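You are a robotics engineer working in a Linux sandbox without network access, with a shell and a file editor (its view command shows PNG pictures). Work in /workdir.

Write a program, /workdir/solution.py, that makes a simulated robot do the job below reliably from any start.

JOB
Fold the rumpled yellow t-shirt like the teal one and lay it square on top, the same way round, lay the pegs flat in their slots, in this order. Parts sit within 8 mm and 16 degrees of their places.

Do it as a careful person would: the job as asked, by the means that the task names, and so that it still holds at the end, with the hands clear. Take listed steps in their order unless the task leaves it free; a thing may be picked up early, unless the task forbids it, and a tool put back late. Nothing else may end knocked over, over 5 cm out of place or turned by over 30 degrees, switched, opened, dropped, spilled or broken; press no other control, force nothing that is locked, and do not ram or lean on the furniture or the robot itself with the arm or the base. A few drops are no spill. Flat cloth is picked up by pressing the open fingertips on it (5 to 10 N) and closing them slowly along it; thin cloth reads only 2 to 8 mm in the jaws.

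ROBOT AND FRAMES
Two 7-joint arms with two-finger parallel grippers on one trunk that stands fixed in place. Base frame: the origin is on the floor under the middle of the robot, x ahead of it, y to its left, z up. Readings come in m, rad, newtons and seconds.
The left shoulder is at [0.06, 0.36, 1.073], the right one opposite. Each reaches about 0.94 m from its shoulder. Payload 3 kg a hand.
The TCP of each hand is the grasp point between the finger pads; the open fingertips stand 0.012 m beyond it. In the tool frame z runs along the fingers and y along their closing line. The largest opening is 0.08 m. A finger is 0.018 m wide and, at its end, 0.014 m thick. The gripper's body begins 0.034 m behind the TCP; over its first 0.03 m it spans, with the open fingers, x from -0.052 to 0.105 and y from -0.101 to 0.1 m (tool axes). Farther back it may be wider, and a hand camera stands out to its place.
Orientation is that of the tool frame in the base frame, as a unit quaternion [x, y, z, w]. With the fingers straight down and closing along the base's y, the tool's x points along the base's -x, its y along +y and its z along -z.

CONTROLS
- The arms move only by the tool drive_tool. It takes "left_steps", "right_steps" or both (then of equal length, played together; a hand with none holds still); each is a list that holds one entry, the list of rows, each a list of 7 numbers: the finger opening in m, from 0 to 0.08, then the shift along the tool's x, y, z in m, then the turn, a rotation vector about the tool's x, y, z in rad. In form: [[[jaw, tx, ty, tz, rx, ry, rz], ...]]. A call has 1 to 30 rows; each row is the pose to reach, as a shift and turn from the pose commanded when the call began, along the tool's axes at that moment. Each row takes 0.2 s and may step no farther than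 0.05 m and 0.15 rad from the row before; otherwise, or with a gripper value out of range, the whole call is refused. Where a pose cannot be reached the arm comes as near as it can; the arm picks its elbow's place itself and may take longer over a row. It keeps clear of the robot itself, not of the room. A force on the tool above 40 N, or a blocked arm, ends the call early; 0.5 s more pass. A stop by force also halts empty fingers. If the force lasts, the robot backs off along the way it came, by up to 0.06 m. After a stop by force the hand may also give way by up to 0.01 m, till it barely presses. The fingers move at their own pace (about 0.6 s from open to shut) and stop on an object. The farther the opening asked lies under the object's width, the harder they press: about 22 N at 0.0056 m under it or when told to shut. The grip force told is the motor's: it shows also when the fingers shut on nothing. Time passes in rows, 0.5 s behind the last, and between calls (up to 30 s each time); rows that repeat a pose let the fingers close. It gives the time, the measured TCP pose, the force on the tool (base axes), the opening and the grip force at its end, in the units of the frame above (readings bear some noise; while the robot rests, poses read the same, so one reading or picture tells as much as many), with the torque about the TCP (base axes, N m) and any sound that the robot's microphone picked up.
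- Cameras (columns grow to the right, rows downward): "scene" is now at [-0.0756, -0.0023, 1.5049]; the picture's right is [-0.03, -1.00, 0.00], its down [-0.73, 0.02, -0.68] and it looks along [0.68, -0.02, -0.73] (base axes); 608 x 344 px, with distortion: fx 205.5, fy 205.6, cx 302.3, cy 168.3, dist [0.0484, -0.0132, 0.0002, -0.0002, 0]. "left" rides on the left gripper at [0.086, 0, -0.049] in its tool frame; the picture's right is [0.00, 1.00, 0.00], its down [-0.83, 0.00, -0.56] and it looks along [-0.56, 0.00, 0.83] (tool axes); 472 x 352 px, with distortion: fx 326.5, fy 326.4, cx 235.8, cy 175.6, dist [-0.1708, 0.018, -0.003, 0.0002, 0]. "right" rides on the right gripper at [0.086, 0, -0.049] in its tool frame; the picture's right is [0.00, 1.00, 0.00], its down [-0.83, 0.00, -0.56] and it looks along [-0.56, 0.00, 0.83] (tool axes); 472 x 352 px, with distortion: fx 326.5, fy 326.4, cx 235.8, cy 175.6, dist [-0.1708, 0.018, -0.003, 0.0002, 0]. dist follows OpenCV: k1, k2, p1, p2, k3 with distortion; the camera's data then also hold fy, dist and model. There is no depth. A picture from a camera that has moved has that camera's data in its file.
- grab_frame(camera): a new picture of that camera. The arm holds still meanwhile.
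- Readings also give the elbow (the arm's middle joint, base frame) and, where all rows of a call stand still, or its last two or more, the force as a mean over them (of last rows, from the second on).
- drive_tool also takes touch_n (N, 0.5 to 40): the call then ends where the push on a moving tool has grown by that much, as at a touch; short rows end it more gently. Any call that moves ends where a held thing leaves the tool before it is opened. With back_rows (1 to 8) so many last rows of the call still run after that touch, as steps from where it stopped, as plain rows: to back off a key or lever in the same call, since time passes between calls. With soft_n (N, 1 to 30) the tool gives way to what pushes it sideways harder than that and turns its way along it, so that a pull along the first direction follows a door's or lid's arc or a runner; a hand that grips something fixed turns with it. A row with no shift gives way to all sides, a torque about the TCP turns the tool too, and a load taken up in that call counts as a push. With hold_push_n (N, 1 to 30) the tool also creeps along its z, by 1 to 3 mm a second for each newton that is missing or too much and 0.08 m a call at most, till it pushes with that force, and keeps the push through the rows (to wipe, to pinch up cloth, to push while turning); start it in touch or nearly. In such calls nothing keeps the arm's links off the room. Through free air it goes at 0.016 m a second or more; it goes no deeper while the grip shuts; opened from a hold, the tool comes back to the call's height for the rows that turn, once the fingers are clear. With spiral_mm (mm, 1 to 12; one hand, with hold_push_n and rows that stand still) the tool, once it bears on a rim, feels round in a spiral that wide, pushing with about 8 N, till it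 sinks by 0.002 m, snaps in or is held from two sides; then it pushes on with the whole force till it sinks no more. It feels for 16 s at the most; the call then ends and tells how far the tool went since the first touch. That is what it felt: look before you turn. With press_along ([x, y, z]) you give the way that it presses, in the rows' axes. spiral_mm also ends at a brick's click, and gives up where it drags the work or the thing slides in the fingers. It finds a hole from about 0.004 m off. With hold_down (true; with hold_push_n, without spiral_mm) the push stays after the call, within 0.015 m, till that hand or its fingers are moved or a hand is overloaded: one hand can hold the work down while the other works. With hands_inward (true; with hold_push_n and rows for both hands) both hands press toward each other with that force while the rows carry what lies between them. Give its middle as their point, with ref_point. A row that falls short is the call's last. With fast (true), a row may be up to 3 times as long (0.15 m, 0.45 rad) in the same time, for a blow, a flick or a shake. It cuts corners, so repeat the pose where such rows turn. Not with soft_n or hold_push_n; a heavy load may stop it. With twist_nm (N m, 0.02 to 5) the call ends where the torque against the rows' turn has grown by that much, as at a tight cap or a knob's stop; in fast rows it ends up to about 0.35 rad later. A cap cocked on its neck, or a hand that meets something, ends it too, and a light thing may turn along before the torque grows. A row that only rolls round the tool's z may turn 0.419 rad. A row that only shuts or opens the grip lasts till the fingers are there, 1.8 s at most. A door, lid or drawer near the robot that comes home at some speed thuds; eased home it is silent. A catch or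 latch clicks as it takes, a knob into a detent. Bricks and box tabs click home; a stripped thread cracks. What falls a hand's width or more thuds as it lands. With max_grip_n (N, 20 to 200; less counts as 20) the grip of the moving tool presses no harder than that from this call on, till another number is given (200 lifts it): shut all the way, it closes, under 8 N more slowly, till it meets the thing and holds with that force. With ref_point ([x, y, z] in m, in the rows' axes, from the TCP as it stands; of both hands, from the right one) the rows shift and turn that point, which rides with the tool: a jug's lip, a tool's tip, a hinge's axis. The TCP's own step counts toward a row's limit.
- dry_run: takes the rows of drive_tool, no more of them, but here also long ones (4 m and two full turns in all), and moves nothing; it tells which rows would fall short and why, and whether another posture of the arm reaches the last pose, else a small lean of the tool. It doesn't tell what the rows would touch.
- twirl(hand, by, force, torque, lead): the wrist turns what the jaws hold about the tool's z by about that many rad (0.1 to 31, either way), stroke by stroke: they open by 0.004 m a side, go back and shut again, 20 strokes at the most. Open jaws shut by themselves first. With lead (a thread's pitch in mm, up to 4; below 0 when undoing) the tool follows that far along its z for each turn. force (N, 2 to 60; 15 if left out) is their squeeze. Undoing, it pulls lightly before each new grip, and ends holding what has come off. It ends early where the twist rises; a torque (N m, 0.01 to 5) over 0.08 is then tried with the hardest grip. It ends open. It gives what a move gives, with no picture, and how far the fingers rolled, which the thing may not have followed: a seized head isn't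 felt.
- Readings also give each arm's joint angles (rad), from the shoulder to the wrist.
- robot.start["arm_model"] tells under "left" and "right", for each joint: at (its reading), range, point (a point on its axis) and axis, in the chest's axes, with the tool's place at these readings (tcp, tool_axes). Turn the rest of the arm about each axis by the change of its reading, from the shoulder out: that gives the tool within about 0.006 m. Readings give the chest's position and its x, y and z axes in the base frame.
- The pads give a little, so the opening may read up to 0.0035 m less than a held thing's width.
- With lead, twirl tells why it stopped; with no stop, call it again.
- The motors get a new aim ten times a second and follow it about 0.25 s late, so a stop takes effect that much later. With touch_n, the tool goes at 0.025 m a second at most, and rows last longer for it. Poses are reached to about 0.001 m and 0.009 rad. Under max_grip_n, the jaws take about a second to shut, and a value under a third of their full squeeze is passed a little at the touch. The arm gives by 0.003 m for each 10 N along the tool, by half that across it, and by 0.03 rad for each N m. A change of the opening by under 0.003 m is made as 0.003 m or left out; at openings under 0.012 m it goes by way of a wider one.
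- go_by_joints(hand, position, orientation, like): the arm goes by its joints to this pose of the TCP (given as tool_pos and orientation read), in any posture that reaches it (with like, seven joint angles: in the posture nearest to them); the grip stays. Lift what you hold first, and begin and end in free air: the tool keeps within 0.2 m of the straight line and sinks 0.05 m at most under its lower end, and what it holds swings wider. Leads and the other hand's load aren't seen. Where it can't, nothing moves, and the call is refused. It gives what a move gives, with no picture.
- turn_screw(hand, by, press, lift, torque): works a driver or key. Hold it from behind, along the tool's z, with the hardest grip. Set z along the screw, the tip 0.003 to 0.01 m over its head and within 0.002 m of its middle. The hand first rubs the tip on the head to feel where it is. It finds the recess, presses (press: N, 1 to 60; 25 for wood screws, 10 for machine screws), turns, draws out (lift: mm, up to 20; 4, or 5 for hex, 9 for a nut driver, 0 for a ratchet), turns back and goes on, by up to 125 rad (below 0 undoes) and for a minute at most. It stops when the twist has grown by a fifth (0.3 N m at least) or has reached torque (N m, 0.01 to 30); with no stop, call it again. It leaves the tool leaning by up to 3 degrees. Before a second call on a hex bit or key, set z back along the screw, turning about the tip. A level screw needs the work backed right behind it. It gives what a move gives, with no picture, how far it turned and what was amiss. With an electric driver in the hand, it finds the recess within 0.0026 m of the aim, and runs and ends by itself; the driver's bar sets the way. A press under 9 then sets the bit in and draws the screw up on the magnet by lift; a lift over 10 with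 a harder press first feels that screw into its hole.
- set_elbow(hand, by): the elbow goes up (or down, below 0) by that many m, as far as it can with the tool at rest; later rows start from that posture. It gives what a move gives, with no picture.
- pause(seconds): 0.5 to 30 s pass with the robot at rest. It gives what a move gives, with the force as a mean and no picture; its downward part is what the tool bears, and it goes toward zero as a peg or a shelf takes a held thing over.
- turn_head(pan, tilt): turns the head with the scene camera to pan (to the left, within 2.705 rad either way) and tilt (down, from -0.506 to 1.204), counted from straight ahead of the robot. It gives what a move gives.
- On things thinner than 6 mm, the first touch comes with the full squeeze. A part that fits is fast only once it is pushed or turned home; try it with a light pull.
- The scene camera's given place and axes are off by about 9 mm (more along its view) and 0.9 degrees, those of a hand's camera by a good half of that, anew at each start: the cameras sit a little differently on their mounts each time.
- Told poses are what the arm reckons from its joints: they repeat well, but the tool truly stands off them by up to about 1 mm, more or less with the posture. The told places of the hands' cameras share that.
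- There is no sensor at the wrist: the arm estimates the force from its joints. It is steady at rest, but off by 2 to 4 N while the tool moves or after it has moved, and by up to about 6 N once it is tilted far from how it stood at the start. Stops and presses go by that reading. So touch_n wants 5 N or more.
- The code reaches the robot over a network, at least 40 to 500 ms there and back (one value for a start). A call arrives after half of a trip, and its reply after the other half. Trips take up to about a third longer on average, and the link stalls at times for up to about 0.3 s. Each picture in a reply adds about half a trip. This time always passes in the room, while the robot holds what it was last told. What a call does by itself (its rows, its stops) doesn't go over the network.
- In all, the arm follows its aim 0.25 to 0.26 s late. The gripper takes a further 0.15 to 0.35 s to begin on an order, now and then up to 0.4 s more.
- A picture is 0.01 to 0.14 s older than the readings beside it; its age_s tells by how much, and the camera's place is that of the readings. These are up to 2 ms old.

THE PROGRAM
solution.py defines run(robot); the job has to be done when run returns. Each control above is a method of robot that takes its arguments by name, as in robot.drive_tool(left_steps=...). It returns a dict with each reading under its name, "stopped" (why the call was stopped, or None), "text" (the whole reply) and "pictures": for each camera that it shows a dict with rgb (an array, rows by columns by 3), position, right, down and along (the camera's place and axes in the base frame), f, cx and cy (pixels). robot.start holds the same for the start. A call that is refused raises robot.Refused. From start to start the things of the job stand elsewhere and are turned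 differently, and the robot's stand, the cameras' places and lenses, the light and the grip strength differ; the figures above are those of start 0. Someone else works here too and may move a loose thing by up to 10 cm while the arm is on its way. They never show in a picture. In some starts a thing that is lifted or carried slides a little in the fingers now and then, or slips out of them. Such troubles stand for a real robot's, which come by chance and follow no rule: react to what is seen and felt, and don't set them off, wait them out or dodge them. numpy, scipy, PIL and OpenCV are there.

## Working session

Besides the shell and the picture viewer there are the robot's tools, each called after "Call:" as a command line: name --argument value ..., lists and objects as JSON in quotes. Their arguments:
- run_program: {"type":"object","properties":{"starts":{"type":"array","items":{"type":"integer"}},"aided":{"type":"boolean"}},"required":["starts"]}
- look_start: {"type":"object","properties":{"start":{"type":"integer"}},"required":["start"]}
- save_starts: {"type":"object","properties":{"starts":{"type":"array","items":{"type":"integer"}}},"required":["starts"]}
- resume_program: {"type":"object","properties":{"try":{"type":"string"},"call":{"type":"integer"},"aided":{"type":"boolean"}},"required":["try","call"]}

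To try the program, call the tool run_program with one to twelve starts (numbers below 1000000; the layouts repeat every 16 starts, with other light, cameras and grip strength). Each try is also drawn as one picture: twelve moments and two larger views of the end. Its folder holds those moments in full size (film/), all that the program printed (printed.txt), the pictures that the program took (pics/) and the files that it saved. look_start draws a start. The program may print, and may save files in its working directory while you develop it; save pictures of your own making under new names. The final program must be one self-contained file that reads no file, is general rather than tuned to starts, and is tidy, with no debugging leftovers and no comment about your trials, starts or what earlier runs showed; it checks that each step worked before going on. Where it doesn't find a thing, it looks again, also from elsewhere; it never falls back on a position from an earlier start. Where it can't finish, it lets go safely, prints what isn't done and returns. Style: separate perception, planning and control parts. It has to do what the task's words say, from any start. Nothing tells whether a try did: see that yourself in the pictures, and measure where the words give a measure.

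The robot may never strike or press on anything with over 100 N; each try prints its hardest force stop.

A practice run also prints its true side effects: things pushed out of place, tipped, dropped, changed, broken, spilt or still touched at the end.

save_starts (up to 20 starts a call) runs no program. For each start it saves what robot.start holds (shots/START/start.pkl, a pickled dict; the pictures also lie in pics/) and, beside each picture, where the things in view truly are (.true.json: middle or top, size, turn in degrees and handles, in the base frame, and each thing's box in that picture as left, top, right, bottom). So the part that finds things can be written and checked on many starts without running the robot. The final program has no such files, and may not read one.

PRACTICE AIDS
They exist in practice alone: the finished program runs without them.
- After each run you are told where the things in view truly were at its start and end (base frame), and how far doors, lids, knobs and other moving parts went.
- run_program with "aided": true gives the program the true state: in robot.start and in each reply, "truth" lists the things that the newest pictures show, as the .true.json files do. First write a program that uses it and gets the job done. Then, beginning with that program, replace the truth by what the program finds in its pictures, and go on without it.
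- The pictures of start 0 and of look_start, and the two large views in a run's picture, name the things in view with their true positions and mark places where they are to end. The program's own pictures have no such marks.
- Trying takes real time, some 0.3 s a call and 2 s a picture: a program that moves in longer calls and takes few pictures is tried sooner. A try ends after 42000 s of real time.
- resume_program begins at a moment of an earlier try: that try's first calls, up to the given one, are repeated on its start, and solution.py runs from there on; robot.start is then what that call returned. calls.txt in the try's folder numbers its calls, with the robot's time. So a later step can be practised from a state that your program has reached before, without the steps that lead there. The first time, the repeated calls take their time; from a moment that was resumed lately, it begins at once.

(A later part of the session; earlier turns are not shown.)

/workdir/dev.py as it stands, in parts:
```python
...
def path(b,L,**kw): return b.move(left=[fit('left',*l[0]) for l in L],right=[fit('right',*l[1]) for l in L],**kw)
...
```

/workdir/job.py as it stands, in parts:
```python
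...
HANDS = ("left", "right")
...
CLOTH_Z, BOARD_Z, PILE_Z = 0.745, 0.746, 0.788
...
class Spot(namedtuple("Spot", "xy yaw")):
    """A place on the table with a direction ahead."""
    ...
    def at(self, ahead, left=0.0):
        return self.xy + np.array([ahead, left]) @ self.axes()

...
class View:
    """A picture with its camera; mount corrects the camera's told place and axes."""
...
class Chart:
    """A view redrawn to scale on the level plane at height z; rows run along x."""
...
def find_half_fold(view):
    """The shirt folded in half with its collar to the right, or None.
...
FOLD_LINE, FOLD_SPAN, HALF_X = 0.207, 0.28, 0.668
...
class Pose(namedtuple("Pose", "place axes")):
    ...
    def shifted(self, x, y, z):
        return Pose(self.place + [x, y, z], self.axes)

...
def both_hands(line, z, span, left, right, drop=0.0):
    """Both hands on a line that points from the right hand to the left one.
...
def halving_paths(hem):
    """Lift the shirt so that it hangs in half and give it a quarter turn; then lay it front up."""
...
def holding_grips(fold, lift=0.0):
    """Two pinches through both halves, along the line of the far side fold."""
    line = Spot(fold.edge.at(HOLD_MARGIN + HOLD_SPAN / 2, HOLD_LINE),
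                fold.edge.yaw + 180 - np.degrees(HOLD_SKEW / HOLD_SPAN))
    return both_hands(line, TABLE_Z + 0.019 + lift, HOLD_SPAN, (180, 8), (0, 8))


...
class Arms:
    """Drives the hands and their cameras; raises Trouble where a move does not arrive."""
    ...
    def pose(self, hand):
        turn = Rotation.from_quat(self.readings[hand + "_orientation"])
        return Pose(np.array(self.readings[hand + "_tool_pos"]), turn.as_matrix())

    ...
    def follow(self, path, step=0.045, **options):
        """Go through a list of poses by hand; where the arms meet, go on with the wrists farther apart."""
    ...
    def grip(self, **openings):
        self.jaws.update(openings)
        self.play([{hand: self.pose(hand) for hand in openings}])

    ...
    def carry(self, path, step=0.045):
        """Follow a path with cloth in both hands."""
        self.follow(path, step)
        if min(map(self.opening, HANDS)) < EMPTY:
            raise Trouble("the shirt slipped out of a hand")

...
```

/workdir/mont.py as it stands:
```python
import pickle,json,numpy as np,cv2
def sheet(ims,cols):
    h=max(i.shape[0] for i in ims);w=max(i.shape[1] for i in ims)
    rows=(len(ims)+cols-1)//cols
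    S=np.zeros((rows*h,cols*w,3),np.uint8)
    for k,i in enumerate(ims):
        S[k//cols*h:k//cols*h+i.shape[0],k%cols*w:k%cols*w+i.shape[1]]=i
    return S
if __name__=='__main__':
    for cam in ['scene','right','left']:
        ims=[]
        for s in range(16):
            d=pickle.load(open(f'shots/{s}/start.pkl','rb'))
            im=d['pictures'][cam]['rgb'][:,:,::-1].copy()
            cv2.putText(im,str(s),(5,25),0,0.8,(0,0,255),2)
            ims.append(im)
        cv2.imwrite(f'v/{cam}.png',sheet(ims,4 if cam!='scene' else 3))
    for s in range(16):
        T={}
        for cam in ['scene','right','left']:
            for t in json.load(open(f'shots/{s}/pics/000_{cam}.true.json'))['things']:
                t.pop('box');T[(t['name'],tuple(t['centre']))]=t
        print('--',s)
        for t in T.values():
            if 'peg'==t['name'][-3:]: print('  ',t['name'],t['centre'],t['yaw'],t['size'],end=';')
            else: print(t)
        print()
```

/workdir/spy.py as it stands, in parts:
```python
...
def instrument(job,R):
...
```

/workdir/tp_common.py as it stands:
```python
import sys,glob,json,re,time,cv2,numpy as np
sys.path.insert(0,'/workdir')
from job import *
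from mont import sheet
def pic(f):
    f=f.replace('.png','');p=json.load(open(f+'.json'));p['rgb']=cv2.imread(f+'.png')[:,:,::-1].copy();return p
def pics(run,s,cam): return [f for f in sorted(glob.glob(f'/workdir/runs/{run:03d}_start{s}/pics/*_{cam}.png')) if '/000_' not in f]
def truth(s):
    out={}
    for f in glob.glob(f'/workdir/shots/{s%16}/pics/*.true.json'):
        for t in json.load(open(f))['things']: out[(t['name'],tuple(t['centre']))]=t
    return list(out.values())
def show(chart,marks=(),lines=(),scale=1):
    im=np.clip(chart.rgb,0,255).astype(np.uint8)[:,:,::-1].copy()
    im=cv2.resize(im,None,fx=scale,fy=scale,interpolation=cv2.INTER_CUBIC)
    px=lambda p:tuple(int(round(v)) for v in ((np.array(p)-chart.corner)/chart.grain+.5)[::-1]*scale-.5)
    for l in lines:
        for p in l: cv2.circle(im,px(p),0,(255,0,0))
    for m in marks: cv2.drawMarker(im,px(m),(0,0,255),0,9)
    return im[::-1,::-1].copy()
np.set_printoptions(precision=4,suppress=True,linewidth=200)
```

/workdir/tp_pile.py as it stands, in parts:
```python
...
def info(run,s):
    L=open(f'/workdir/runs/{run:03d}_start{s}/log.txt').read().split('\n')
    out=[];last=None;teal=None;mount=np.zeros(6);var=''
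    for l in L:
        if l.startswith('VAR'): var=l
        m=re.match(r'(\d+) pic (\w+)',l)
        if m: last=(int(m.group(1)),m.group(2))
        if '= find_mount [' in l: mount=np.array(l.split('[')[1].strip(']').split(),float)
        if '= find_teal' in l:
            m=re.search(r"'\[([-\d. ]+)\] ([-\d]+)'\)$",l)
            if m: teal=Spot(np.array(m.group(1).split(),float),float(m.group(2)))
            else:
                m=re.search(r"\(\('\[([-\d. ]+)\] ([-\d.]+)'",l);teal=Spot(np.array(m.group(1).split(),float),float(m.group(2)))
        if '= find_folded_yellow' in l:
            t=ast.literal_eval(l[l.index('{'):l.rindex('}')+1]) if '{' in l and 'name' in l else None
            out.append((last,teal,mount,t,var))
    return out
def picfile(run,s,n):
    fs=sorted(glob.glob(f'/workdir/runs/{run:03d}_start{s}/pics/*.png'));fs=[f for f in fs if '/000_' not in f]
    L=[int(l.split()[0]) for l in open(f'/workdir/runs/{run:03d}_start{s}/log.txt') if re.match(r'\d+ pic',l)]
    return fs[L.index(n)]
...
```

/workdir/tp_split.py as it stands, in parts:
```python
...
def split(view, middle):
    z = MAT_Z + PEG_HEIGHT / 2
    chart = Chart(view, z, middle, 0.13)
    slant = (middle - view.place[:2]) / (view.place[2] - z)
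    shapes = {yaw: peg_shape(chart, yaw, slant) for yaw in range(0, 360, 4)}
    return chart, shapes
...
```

View /workdir/v/a.png

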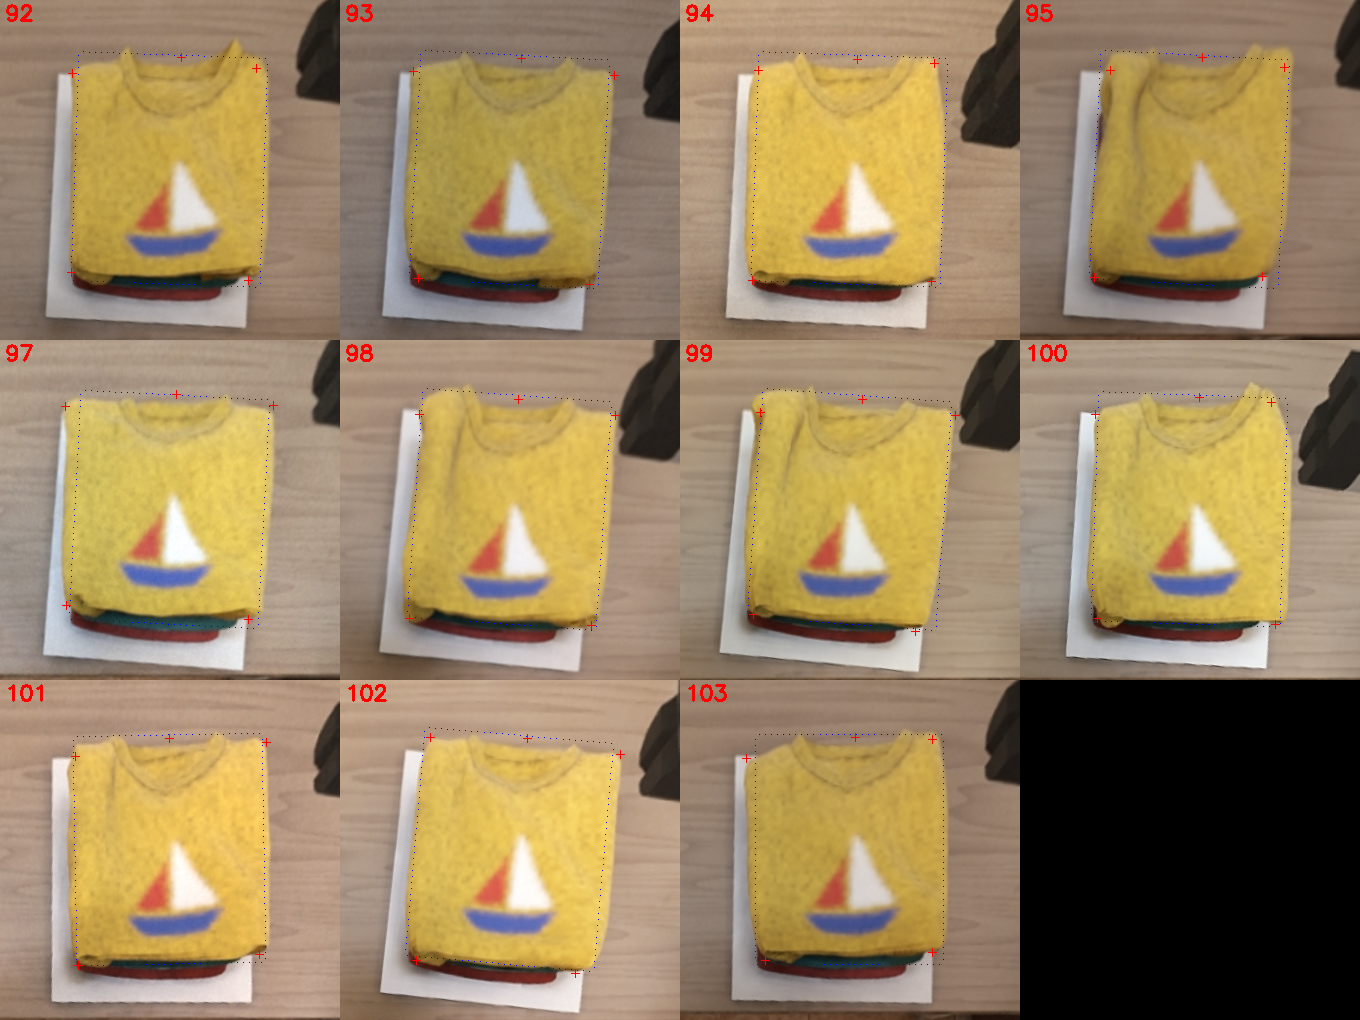

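```bash
cd /workdir; python3 - <<'E'
from tp_common import *
ims=[]
for s in (95,98,99,94,97,103):
    f=sorted(glob.glob(f'runs/030_start{s}/pics/*_right.png'))[-1];im=cv2.imread(f);im=cv2.resize(im,None,fx=1.3,fy=1.3,interpolation=cv2.INTER_CUBIC);cv2.putText(im,str(s),(5,25),0,.8,(0,0,255),2);ims.append(im)
cv2.imwrite('v/a.png',sheet(ims,3))
E
grep -h "find_folded_yellow" runs/030_start95/log.txt runs/030_start94/log.txt | cut -c1-900; grep -h "lay_on_pile\|take_by_hold\|find_half" runs/030_start95/log.txt | cut -c1-200
```

```text
  = find_folded_yellow (('[0.704 -0.220] -4.4', 0), {'name': 'yellow t-shirt', 'centre': [0.695, -0.215, 0.802], 'corners': [[0.805, -0.313, 0.812], [0.802, -0.139, 0.817], [0.595, -0.123, 0.8], [0.596, -0.291, 0.807]], 'top_z': 0.833, 'own_corners': [[0.777, -0.176, 0.789], [0.771, -0.242, 0.793], [0.729, -0.176, 0.789], [0.71, -0.223, 0.793]], 'lies_open': 0.29, 'neck': [0.815, -0.231, 0.789]})
  = find_folded_yellow (('[0.713 -0.211] -1.3', 0), {'name': 'yellow t-shirt', 'centre': [0.705, -0.212, 0.801], 'corners': [[0.822, -0.301, 0.804], [0.815, -0.125, 0.803], [0.605, -0.119, 0.813], [0.604, -0.298, 0.81]], 'top_z': 0.825, 'own_corners': [[0.79, -0.178, 0.789], [0.773, -0.229, 0.793], [0.737, -0.175, 0.788], [0.716, -0.229, 0.799]], 'lies_open': 0.3, 'neck': [0.826, -0.224, 0.789]})
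  = find_half_fold (('[0.671 0.165] -90.7', '0.241'), [[[0.825, -0.03, 0.742], [0.548, 0.006, 0.737], [0.531, 0.035, 0.642], [0.88, 0.037, 0.75]], [0.667, -0.066, 0.742], 0.766])
50 t119 fold_shirt>lay_on_pile 7r  |r [0.600 -0.480 0.999] o0.0796 f1 e-0.39
51 t121 lay_on_pile>search 6r  |l [0.560 -0.120 1.100] o0.0801 f1 e0.22
53 t123 take_by_hold_line>search 6r  |l [0.600 0.050 1.080] o0.0801 f-1 e0.31
  = find_half_fold (('[0.671 0.165] -90.7', '0.241'), [[[0.825, -0.03, 0.742], [0.548, 0.006, 0.737], [0.531, 0.035, 0.642], [0.88, 0.037, 0.75]], [0.667, -0.066, 0.742], 0.766])
55 t125 lay_on_pile>take_by_hold_line 5r  |l [0.700 0.161 0.951] o0.0801 f2 e0.34
56 t128 lay_on_pile>take_by_hold_line 9r  |l [0.741 0.160 0.920] o0.0801 f2 e0.34 |r [0.701 -0.120 0.948] o0.0796 f0 e-0.31
57 t130 take_by_hold_line>pinch 7r  |l [0.770 0.146 0.819] o0.0700 f2 e0.36 |r [0.758 -0.000 0.818] o0.0697 f0 e-0.26
58 t132 take_by_hold_line>pinch 3r  |l [0.770 0.147 0.762] o0.0700 f1 e0.36 |r [0.758 0.000 0.763] o0.0697 f0 e-0.26
59 t140 take_by_hold_line>pinch 3r  |l [0.770 0.146 0.758] o0.0075 f7 e0.36 |r [0.759 0.002 0.759] o0.0077 f7 e-0.25
60 t144 lay_on_pile>carry 19r  |l [0.622 -0.037 1.150] o0.0070 f-0 e0.36 |r [0.750 -0.116 1.149] o0.0077 f-1 e-0.32
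61 t148 lay_on_pile>carry 14r  |l [0.597 -0.310 0.964] o0.0070 f0 e0.17 |r [0.741 -0.328 0.966] o0.0077 f-1 e-0.42
62 t150 lay_on_pile>carry 11r  |l [0.609 -0.134 0.813] o0.0068 f2 e0.26 |r [0.753 -0.160 0.824] o0.0077 f0 e-0.35
63 t152 lay_on_pile>grip 1r  |l [0.609 -0.133 0.812] o0.0249 f1 e0.26 |r [0.753 -0.160 0.824] o0.0246 f-1 e-0.35
64 t153 fold_shirt>lay_on_pile 2r  |l [0.603 -0.095 0.857] o0.0249 f-0 e0.30 |r [0.753 -0.150 0.884] o0.0246 f-2 e-0.35
65 t155 fold_shirt>lay_on_pile 6r  |l [0.540 0.101 1.000] o0.0801 f0 e0.32
66 t160 fold_shirt>lay_on_pile 18r  |r [0.601 -0.480 1.000] o0.0801 f-2 e-0.39
67 t162 lay_on_pile>search 8r  |l [0.560 -0.120 1.100] o0.0801 f0 e0.21
```

View /workdir/v/a.png

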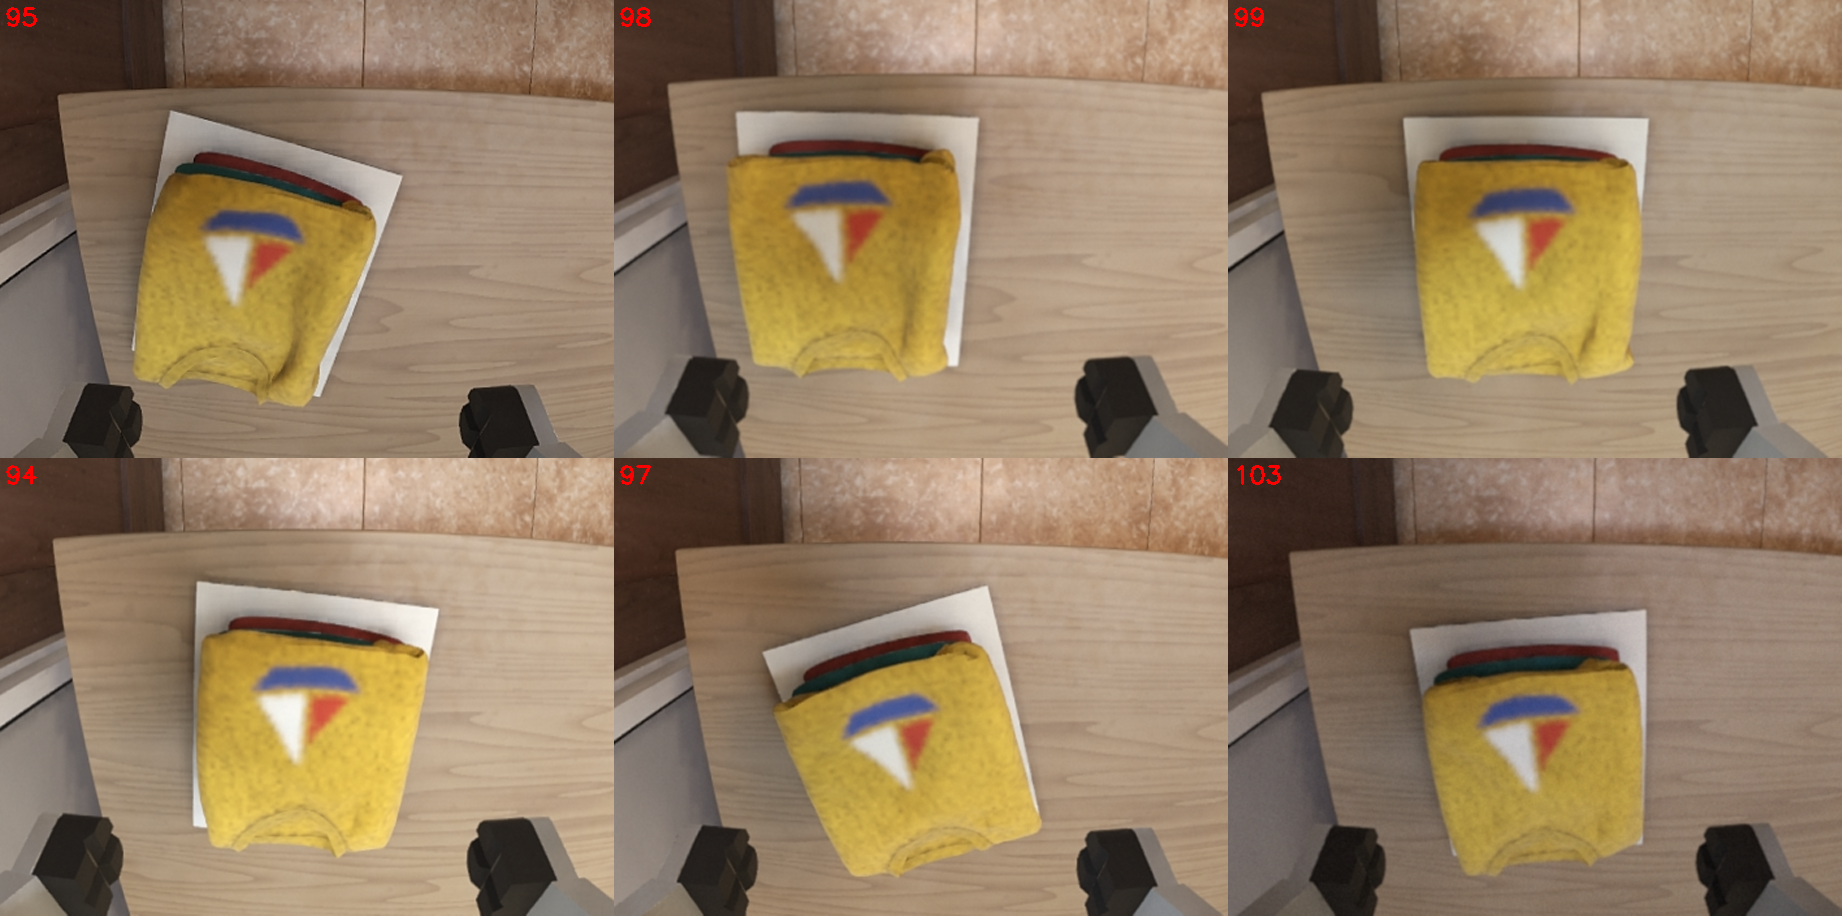

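```bash
cd /workdir; for s in 95 98 99 101 93 92 94 97 100 102 103; do f=runs/030_start$s/log.txt; echo "$s $(grep 'take_by_hold_line>pinch' $f | tail -2 | grep -o '\[[^]]*\] o0.[0-9]*' | tr '\n' ' ') | $(grep 'lay_on_pile>carry' $f | tail -1 | grep -o '\[[^]]*\] o0.[0-9]*' | tr '\n' ' ') $(grep find_half_fold $f | tail -1 | cut -c20-150)"; done; ls runs/030_start95/film
```

```text
95 [0.770 0.147 0.762] o0.0700 [0.758 0.000 0.763] o0.0697 [0.770 0.146 0.758] o0.0075 [0.759 0.002 0.759] o0.0077  | [0.609 -0.134 0.813] o0.0068 [0.753 -0.160 0.824] o0.0077  (('[0.671 0.165] -90.7', '0.241'), [[[0.825, -0.03, 0.742], [0.548, 0.006, 0.737], [0.531, 0.035, 0.642], [0.88, 0.037, 0.75]], [0.
98 [0.770 0.146 0.762] o0.0700 [0.758 0.001 0.762] o0.0700 [0.770 0.144 0.757] o0.0065 [0.760 0.003 0.757] o0.0087  | [0.618 -0.133 0.813] o0.0054 [0.761 -0.162 0.824] o0.0080  (('[0.671 0.165] -90.6', '0.240'), [[[0.827, -0.027, 0.742], [0.547, 0.004, 0.737], [0.523, 0.027, 0.637], [0.858, 0.045, 0.749]], 
99 [0.768 0.150 0.761] o0.0699 [0.759 0.004 0.762] o0.0699 [0.768 0.148 0.756] o0.0063 [0.760 0.006 0.757] o0.0071  | [0.617 -0.130 0.813] o0.0055 [0.759 -0.160 0.825] o0.0067  (('[0.669 0.166] -89.7', '0.241'), [[[0.825, -0.029, 0.744], [0.565, -0.005, 0.741], [0.519, 0.036, 0.649], [0.873, 0.044, 0.75]], 
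101 [0.770 0.147 0.762] o0.0701 [0.759 0.002 0.761] o0.0701 [0.771 0.146 0.758] o0.0076 [0.760 0.003 0.758] o0.0084  | [0.608 -0.129 0.814] o0.0070 [0.753 -0.145 0.824] o0.0081  (('[0.672 0.167] -90.6', '0.243'), [[[0.824, -0.027, 0.742], [0.567, 0.005, 0.741], [0.523, 0.033, 0.642], [0.869, 0.05, 0.741]], [
93 [0.766 0.148 0.761] o0.0699 [0.755 0.002 0.761] o0.0699 [0.766 0.146 0.757] o0.0075 [0.756 0.004 0.757] o0.0084  | [0.621 -0.132 0.813] o0.0070 [0.764 -0.157 0.825] o0.0081  (('[0.667 0.166] -90.2', '0.240'), [[[0.82, -0.03, 0.742], [0.55, -0.002, 0.742], [0.522, 0.032, 0.642], [0.873, 0.039, 0.742]], [0
92 [0.768 0.147 0.763] o0.0699 [0.762 0.001 0.762] o0.0700 [0.770 0.146 0.757] o0.0068 [0.763 0.002 0.757] o0.0073  | [0.622 -0.132 0.812] o0.0066 [0.766 -0.155 0.824] o0.0070  (('[0.669 0.162] -88.7', '0.238'), [[[0.834, -0.027, 0.742], [0.546, -0.031, 0.71], [0.531, 0.022, 0.634], [0.893, 0.043, 0.742]], 
94 [0.770 0.148 0.762] o0.0700 [0.759 0.002 0.761] o0.0700 [0.770 0.147 0.758] o0.0075 [0.759 0.004 0.758] o0.0083  | [0.620 -0.131 0.812] o0.0070 [0.762 -0.154 0.824] o0.0077  (('[0.671 0.167] -90.5', '0.242'), [[[0.822, -0.03, 0.742], [0.547, -0.02, 0.706], [0.523, 0.03, 0.635], [0.868, 0.049, 0.751]], [0
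97 [0.768 0.149 0.761] o0.0698 [0.759 0.002 0.762] o0.0698 [0.769 0.148 0.757] o0.0086 [0.760 0.005 0.758] o0.0065  | [0.614 -0.130 0.813] o0.0079 [0.758 -0.157 0.825] o0.0065  (('[0.669 0.167] -89.8', '0.230'), [[[0.835, -0.002, 0.741], [0.547, -0.003, 0.736], [0.524, 0.022, 0.644], [0.873, 0.031, 0.746]],
100 [0.770 0.151 0.762] o0.0699 [0.759 0.006 0.761] o0.0699 [0.771 0.150 0.757] o0.0067 [0.759 0.008 0.758] o0.0067  | [0.611 -0.134 0.811] o0.0051 [0.755 -0.157 0.825] o0.0067  (('[0.670 0.169] -90.1', '0.241'), [[[0.826, 0.016, 0.742], [0.546, -0.007, 0.727], [0.524, 0.029, 0.643], [0.848, 0.059, 0.746]], 
102 [0.768 0.148 0.762] o0.0700 [0.760 0.004 0.762] o0.0697 [0.769 0.147 0.757] o0.0068 [0.760 0.006 0.757] o0.0073  | [0.614 -0.135 0.813] o0.0064 [0.758 -0.164 0.824] o0.0069  (('[0.669 0.165] -89.5', '0.247'), [[[0.839, -0.001, 0.742], [0.571, -0.006, 0.742], [0.53, 0.037, 0.641], [0.857, 0.035, 0.741]], 
103 [0.766 0.144 0.762] o0.0699 [0.758 -0.002 0.763] o0.0699 [0.767 0.142 0.757] o0.0072 [0.759 0.000 0.758] o0.0076  | [0.607 -0.131 0.812] o0.0072 [0.751 -0.147 0.826] o0.0072  (('[0.666 0.161] -89.2', '0.237'), [[[0.828, -0.03, 0.742], [0.547, -0.029, 0.717], [0.525, 0.03, 0.629], [0.868, 0.044, 0.752]], [
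00_0s.png
01_18s.png
02_36s.png
03_56s.png
04_73s.png
05_102s.png
06_140s.png
07_173s.png
08_212s.png
09_250s.png
10_292s.png
11_332s.png
```

```bash
cd /workdir; cat > tp_hf.py <<'E'
from tp_common import *
from tp_pile import picfile
ims=[];run=int(sys.argv[1])
for s in map(int,sys.argv[2:]):
    L=open(f'runs/{run:03d}_start{s}/log.txt').read().split('\n');k=[i for i,l in enumerate(L) if '= find_half_fold' in l][-1]
    n=int(L[k-1].split()[0]);m=np.array([l for l in L if 'find_mount [' in l][0].split('[')[1].strip(']').split(),float)
    v=View(pic(picfile(run,s,n)),m);f=find_half_fold(v);G=holding_grips(f)
    c=Chart(v,CLOTH_Z,f.edge.at(.11),.21,.001)
    im=show(c,[g.place[:2] for g in G.values()]+[f.edge.xy]);cv2.putText(im,str(s),(5,25),0,.8,(0,0,255),2);ims.append(im[:,40:380])
cv2.imwrite('v/a.png',sheet(ims,4))
E
python3 tp_hf.py 30 95 98 99 101 94 97 103 102
```

```text
(no output)
```

View /workdir/v/a.png

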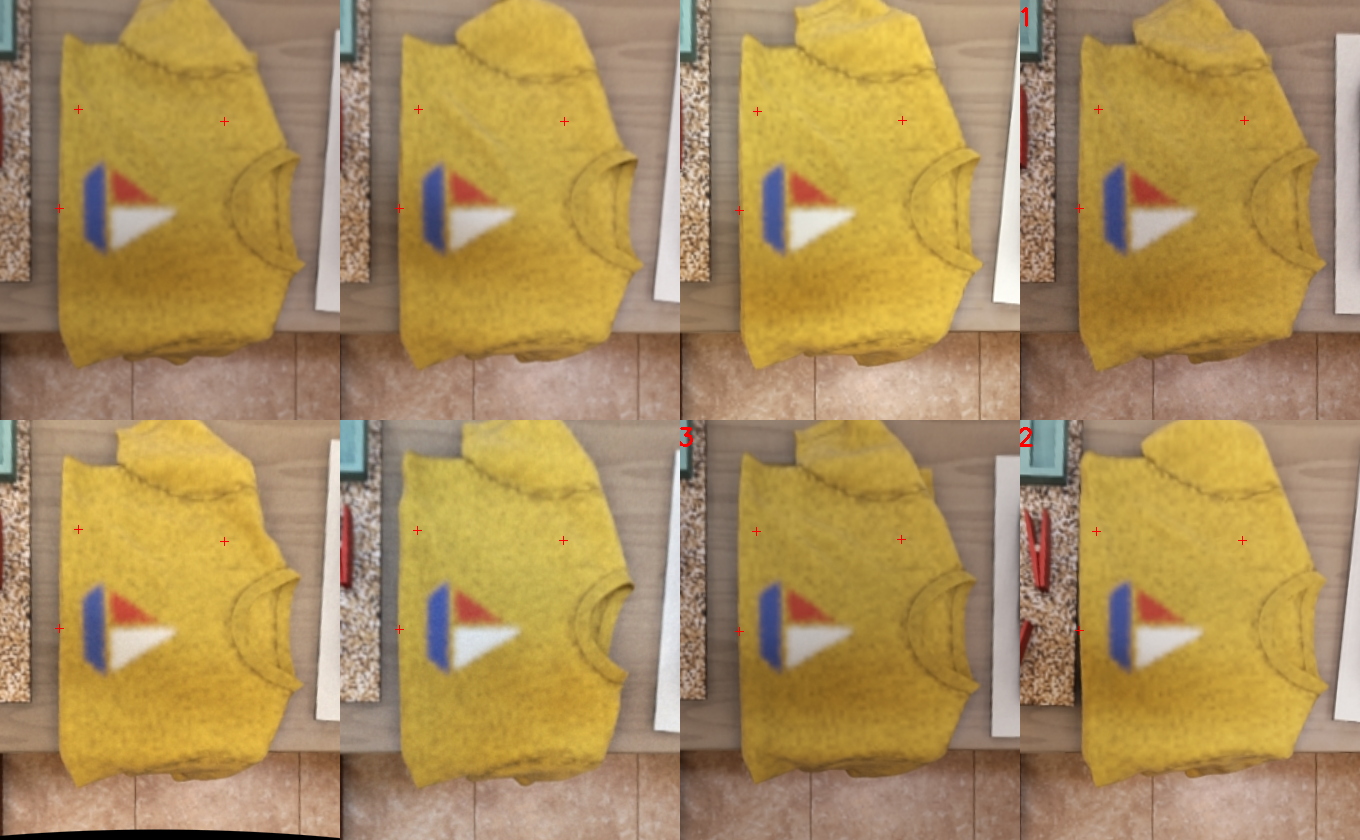

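```bash
cd /workdir; cat > solution.py <<'E'
import sys; sys.path.insert(0,'/workdir')
import job,spy,traceback,numpy as np
from job import *
def run(robot):
    R=spy.Spy(robot);spy.instrument(job,R);arms=Arms(R);arms.jaws.update(left=0.,right=0.)
    try:
        lift,lay=halving_paths(Spot(np.array([.565,-.049]),-1.9))
        def stage(xy,z,yaw,left,right): return both_hands(Spot(np.array(xy),yaw),z,.277,(0,*left),(0,*right))
        arms.carry(lift[:3]+[stage((HALF_X,-.07),1.04,0,(10,13),(18,17))])
        arms.carry([stage((HALF_X,-.075),.96,0,(10,12),(15,24)),stage((HALF_X,.04),.84,0,(10,15),(15,25)),lay[-1]],.03)
        arms.grip(left=0.03, right=0.03)
        arms.follow([{hand: arms.pose(hand).shifted(0, 0.015, 0.08) for hand in HANDS}])
    except Exception: print(traceback.format_exc())
E
python3 -c "import solution"
```

```text
(no output)
```

Call:
resume_program --try "030_start96" --call 30 --aided true

```text
start 96: the program ran to its end; ended at 68 s after 4 calls; force stops 0; side effects: none; picture: runs/032_start96/film.png
truly, at the start (base frame, m): yellow t-shirt middle [0.821, -0.126, 0.772], its own corners (two of the hem, then the upper outer ends) [[0.742, -0.13, 0.741], [0.814, -0.122, 0.741], [0.87, -0.224, 0.741], [0.766, -0.049, 0.741]], the middle of its top edge [0.905, -0.148, 0.745], 21% lying open; peg holder middle [0.862, 0.3, 0.753], turned -92.0 degrees; red peg middle [0.747, 0.37, 0.754], turned -8.0 degrees; red peg middle [0.745, 0.304, 0.754], turned -178.0 degrees; red peg middle [0.742, 0.238, 0.754], turned 3.0 degrees; red peg middle [0.643, 0.348, 0.754], turned 167.0 degrees; red peg middle [0.64, 0.268, 0.754], turned -16.0 degrees
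truly, at the end (base frame, m): yellow t-shirt middle [0.678, 0.063, 0.74], its own corners (two of the hem, then the upper outer ends) [[0.838, -0.006, 0.742], [0.546, -0.008, 0.728], [0.521, 0.03, 0.64], [0.895, 0.032, 0.743]], the middle of its top edge [0.67, -0.066, 0.742], 51% lying open; peg holder middle [0.862, 0.3, 0.753], turned -92.0 degrees; red peg middle [0.747, 0.37, 0.754], turned -8.0 degrees; red peg middle [0.745, 0.304, 0.754], turned -178.0 degrees; red peg middle [0.742, 0.238, 0.754], turned 3.0 degrees; red peg middle [0.64, 0.268, 0.754], turned -16.0 degrees; cork mat middle [0.757, 0.304, 0.743], turned -92.0 degrees
```

```bash
cd /workdir; cut -c1-420 runs/032_start96/log.txt
```

```text
1 t60 carry 23r  |l [0.806 -0.070 1.032] o0.0039 f2 e0.23 |r [0.530 -0.070 1.036] o0.0039 f-0 e-0.31
2 t64 carry 14r  |l [0.807 0.149 0.774] o0.0039 f2 e0.35 |r [0.529 0.150 0.775] o0.0039 f0 e-0.14
3 t66 grip 1r  |l [0.806 0.149 0.774] o0.0300 f1 e0.35 |r [0.530 0.149 0.776] o0.0300 f0 e-0.14
4 t68  2r  |l [0.806 0.164 0.854] o0.0300 f-0 e0.36 |r [0.530 0.165 0.855] o0.0300 f-0 e-0.15
```

```bash
cd /workdir; cat > solution.py <<'E'
import sys; sys.path.insert(0,'/workdir')
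import job,spy,traceback,numpy as np
from job import *
def run(robot):
    R=spy.Spy(robot);spy.instrument(job,R);arms=Arms(R);arms.jaws.update(left=0.,right=0.)
    d=R.drive_tool
    def drive(**k):
        rep=d(**k);print('J',*[np.round(rep[h+'_joint angles'],3).tolist() for h in HANDS])
        if rep['stopped']: print(rep['text'])
        return rep
    R.drive_tool=drive
    try:
        print('J',*[np.round(arms.readings[h+'_joint angles'],3).tolist() for h in HANDS])
        lift,lay=halving_paths(Spot(np.array([.565,-.049]),-1.9))
        def stage(xy,z,yaw,left,right): return both_hands(Spot(np.array(xy),yaw),z,.277,(0,*left),(0,*right))
        arms.carry([stage((HALF_X,-.075),.96,0,(10,20),(15,20)),stage((HALF_X,.04),.84,0,(10,15),(15,25)),lay[-1]],.03)
        arms.grip(left=0.03, right=0.03)
        arms.follow([{hand: arms.pose(hand).shifted(0, 0.015, 0.08) for hand in HANDS}])
    except Exception: print(traceback.format_exc())
E
python3 -c "import solution"
```

```text
(no output)
```

Call:
resume_program --try "030_start96" --call 31 --aided true

```text
start 96: the program ran to its end; ended at 67 s after 3 calls; force stops 0; side effects: none; picture: runs/033_start96/film.png
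truly, at the start (base frame, m): yellow t-shirt middle [0.821, -0.126, 0.772], its own corners (two of the hem, then the upper outer ends) [[0.742, -0.13, 0.741], [0.814, -0.122, 0.741], [0.87, -0.224, 0.741], [0.766, -0.049, 0.741]], the middle of its top edge [0.905, -0.148, 0.745], 21% lying open; peg holder middle [0.862, 0.3, 0.753], turned -92.0 degrees; red peg middle [0.747, 0.37, 0.754], turned -8.0 degrees; red peg middle [0.745, 0.304, 0.754], turned -178.0 degrees; red peg middle [0.742, 0.238, 0.754], turned 3.0 degrees; red peg middle [0.643, 0.348, 0.754], turned 167.0 degrees; red peg middle [0.64, 0.268, 0.754], turned -16.0 degrees
truly, at the end (base frame, m): yellow t-shirt middle [0.68, 0.064, 0.742], its own corners (two of the hem, then the upper outer ends) [[0.841, 0.004, 0.742], [0.545, 0.014, 0.739], [0.52, 0.031, 0.65], [0.881, 0.052, 0.741]], the middle of its top edge [0.675, -0.066, 0.742], 51% lying open; peg holder middle [0.862, 0.3, 0.753], turned -92.0 degrees; red peg middle [0.747, 0.37, 0.754], turned -8.0 degrees; red peg middle [0.745, 0.304, 0.754], turned -178.0 degrees; red peg middle [0.742, 0.238, 0.754], turned 3.0 degrees; red peg middle [0.64, 0.268, 0.754], turned -16.0 degrees; cork mat middle [0.757, 0.304, 0.743], turned -92.0 degrees
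```

```bash
cd /workdir; cut -c1-300 runs/033_start96/log.txt
```

```text
J [0.457, 0.881, 0.08, 0.998, 0.122, 0.785, 0.442] [0.182, 0.019, 0.469, 2.182, -0.511, 0.909, 0.916]
1 t64 carry>drive 14r  |l [0.808 0.150 0.775] o0.0039 f1 e0.32 |r [0.531 0.149 0.775] o0.0039 f1 e-0.14
J [0.056, 1.054, 0.271, 1.306, -0.168, 0.599, 0.307] [0.675, 1.016, 0.361, 1.319, -0.85, 1.21, 1.319]
2 t66 grip>drive 1r  |l [0.808 0.150 0.775] o0.0300 f-0 e0.32 |r [0.531 0.149 0.774] o0.0300 f1 e-0.14
J [0.058, 1.056, 0.267, 1.302, -0.169, 0.6, 0.309] [0.675, 1.016, 0.363, 1.323, -0.85, 1.206, 1.321]
3 t67 drive 2r  |l [0.808 0.165 0.854] o0.0300 f-0 e0.33 |r [0.530 0.164 0.854] o0.0300 f-0 e-0.15
J [0.014, 0.888, 0.293, 1.389, -0.145, 0.684, 0.293] [0.667, 0.916, 0.417, 1.299, -0.817, 1.328, 1.267]
```

```bash
cd /workdir; sed -i 's/arms.carry(\[stage((HALF_X,-.075),.96,0,(10,20),(15,20)),stage((HALF_X,.04),.84,0,(10,15),(15,25)),lay\[-1\]\],.03)/arms.carry([stage((HALF_X,-.075),.96,0,(10,5),(5,27)),stage((HALF_X,.04),.84,0,(10,5),(5,30)),lay[-1]],.03)/; s/if rep\[.stopped.\]: print(rep\[.text.\])/print("other arm" in rep["text"])/' solution.py; grep -c "(5,27)" solution.py; python3 -c "import solution"
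```

```text
1
```

Call:
resume_program --try "030_start96" --call 31 --aided true

```text
start 96: the program ran to its end; ended at 69 s after 4 calls; force stops 0; side effects: none; picture: runs/034_start96/film.png
truly, at the start (base frame, m): yellow t-shirt middle [0.821, -0.126, 0.772], its own corners (two of the hem, then the upper outer ends) [[0.742, -0.13, 0.741], [0.814, -0.122, 0.741], [0.87, -0.224, 0.741], [0.766, -0.049, 0.741]], the middle of its top edge [0.905, -0.148, 0.745], 21% lying open; peg holder middle [0.862, 0.3, 0.753], turned -92.0 degrees; red peg middle [0.747, 0.37, 0.754], turned -8.0 degrees; red peg middle [0.745, 0.304, 0.754], turned -178.0 degrees; red peg middle [0.742, 0.238, 0.754], turned 3.0 degrees; red peg middle [0.643, 0.348, 0.754], turned 167.0 degrees; red peg middle [0.64, 0.268, 0.754], turned -16.0 degrees
truly, at the end (base frame, m): yellow t-shirt middle [0.678, 0.063, 0.741], its own corners (two of the hem, then the upper outer ends) [[0.839, 0.002, 0.742], [0.546, -0.006, 0.727], [0.524, 0.032, 0.641], [0.877, 0.046, 0.741]], the middle of its top edge [0.671, -0.065, 0.742], 50% lying open; peg holder middle [0.862, 0.3, 0.753], turned -92.0 degrees; red peg middle [0.747, 0.37, 0.754], turned -8.0 degrees; red peg middle [0.745, 0.304, 0.754], turned -178.0 degrees; red peg middle [0.742, 0.238, 0.754], turned 3.0 degrees; red peg middle [0.643, 0.348, 0.754], turned 167.0 degrees; red peg middle [0.64, 0.268, 0.754], turned -16.0 degrees; cork mat middle [0.757, 0.304, 0.743], turned -92.0 degrees
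```

```bash
cd /workdir; grep -v ^J runs/034_start96/log.txt | cut -c1-400
```

```text
1 t63 carry>drive 14r  |l [0.806 -0.075 0.961] o0.0039 f-1 e0.27 |r [0.529 -0.074 0.985] o0.0039 f0 e-0.29
   ! ['right hand out of reach, approached as far as the arm can: row 3 (row 3: the arm would meet the other arm; short by 0.025 m and 0.105 rad)']
True
2 t67 carry>drive 14r  |l [0.807 0.152 0.775] o0.0039 f-1 e0.44 |r [0.530 0.151 0.775] o0.0039 f-0 e-0.15
False
3 t68 grip>drive 1r  |l [0.807 0.151 0.775] o0.0300 f1 e0.44 |r [0.530 0.150 0.775] o0.0300 f0 e-0.15
False
4 t69 drive 2r  |l [0.807 0.166 0.855] o0.0300 f-2 e0.46 |r [0.529 0.165 0.855] o0.0300 f-0 e-0.16
   ! ['the left forearm leant on something, up to 7 N']
False
```

```bash
cd /workdir; ls; wc -l src/*.py; cat build.sh; cat solution.py | head -50
```

```text
__pycache__
base11.py
base8.py
build.sh
cam.py
colstat.py
dev.py
job.py
kin.py
lg.sh
mont.py
pics
runs
shots
show.py
sl.sh
solution.py
spy.py
src
st.py
start0
t1.py
t2.py
t67.py
tp_board.py
tp_cal.py
tp_cal2.py
tp_clear.py
tp_clump.py
tp_common.py
tp_design.py
tp_dir.py
tp_hf.py
tp_hold.py
tp_leave.py
tp_open.py
tp_peg.py
tp_pegs2.py
tp_pile.py
tp_plan.py
tp_push.py
tp_shirt.py
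tp_slv.py
tp_split.py
tp_split2.py
tp_sv.py
tp_teal.py
tp_tuck.py
tp_tuck2.py
tr.py
v
   69 src/1_head.py
  488 src/2_perception.py
  329 src/3_planning.py
  108 src/4_control.py
  250 src/5_job.py
 1244 total
#!/bin/bash
cd /workdir; python3 - <<'PY'
import glob
open('job.py','w').write('\n\n'.join(open(f).read() for f in sorted(glob.glob('src/*.py'))))
PY
import sys; sys.path.insert(0,'/workdir')
import job,spy,traceback,numpy as np
from job import *
def run(robot):
    R=spy.Spy(robot);spy.instrument(job,R);arms=Arms(R);arms.jaws.update(left=0.,right=0.)
    d=R.drive_tool
    def drive(**k):
        rep=d(**k);print('J',*[np.round(rep[h+'_joint angles'],3).tolist() for h in HANDS])
        print("other arm" in rep["text"])
        return rep
    R.drive_tool=drive
    try:
        print('J',*[np.round(arms.readings[h+'_joint angles'],3).tolist() for h in HANDS])
        lift,lay=halving_paths(Spot(np.array([.565,-.049]),-1.9))
        def stage(xy,z,yaw,left,right): return both_hands(Spot(np.array(xy),yaw),z,.277,(0,*left),(0,*right))
        arms.carry([stage((HALF_X,-.075),.96,0,(10,5),(5,27)),stage((HALF_X,.04),.84,0,(10,5),(5,30)),lay[-1]],.03)
        arms.grip(left=0.03, right=0.03)
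        arms.follow([{hand: arms.pose(hand).shifted(0, 0.015, 0.08) for hand in HANDS}])
    except Exception: print(traceback.format_exc())
```

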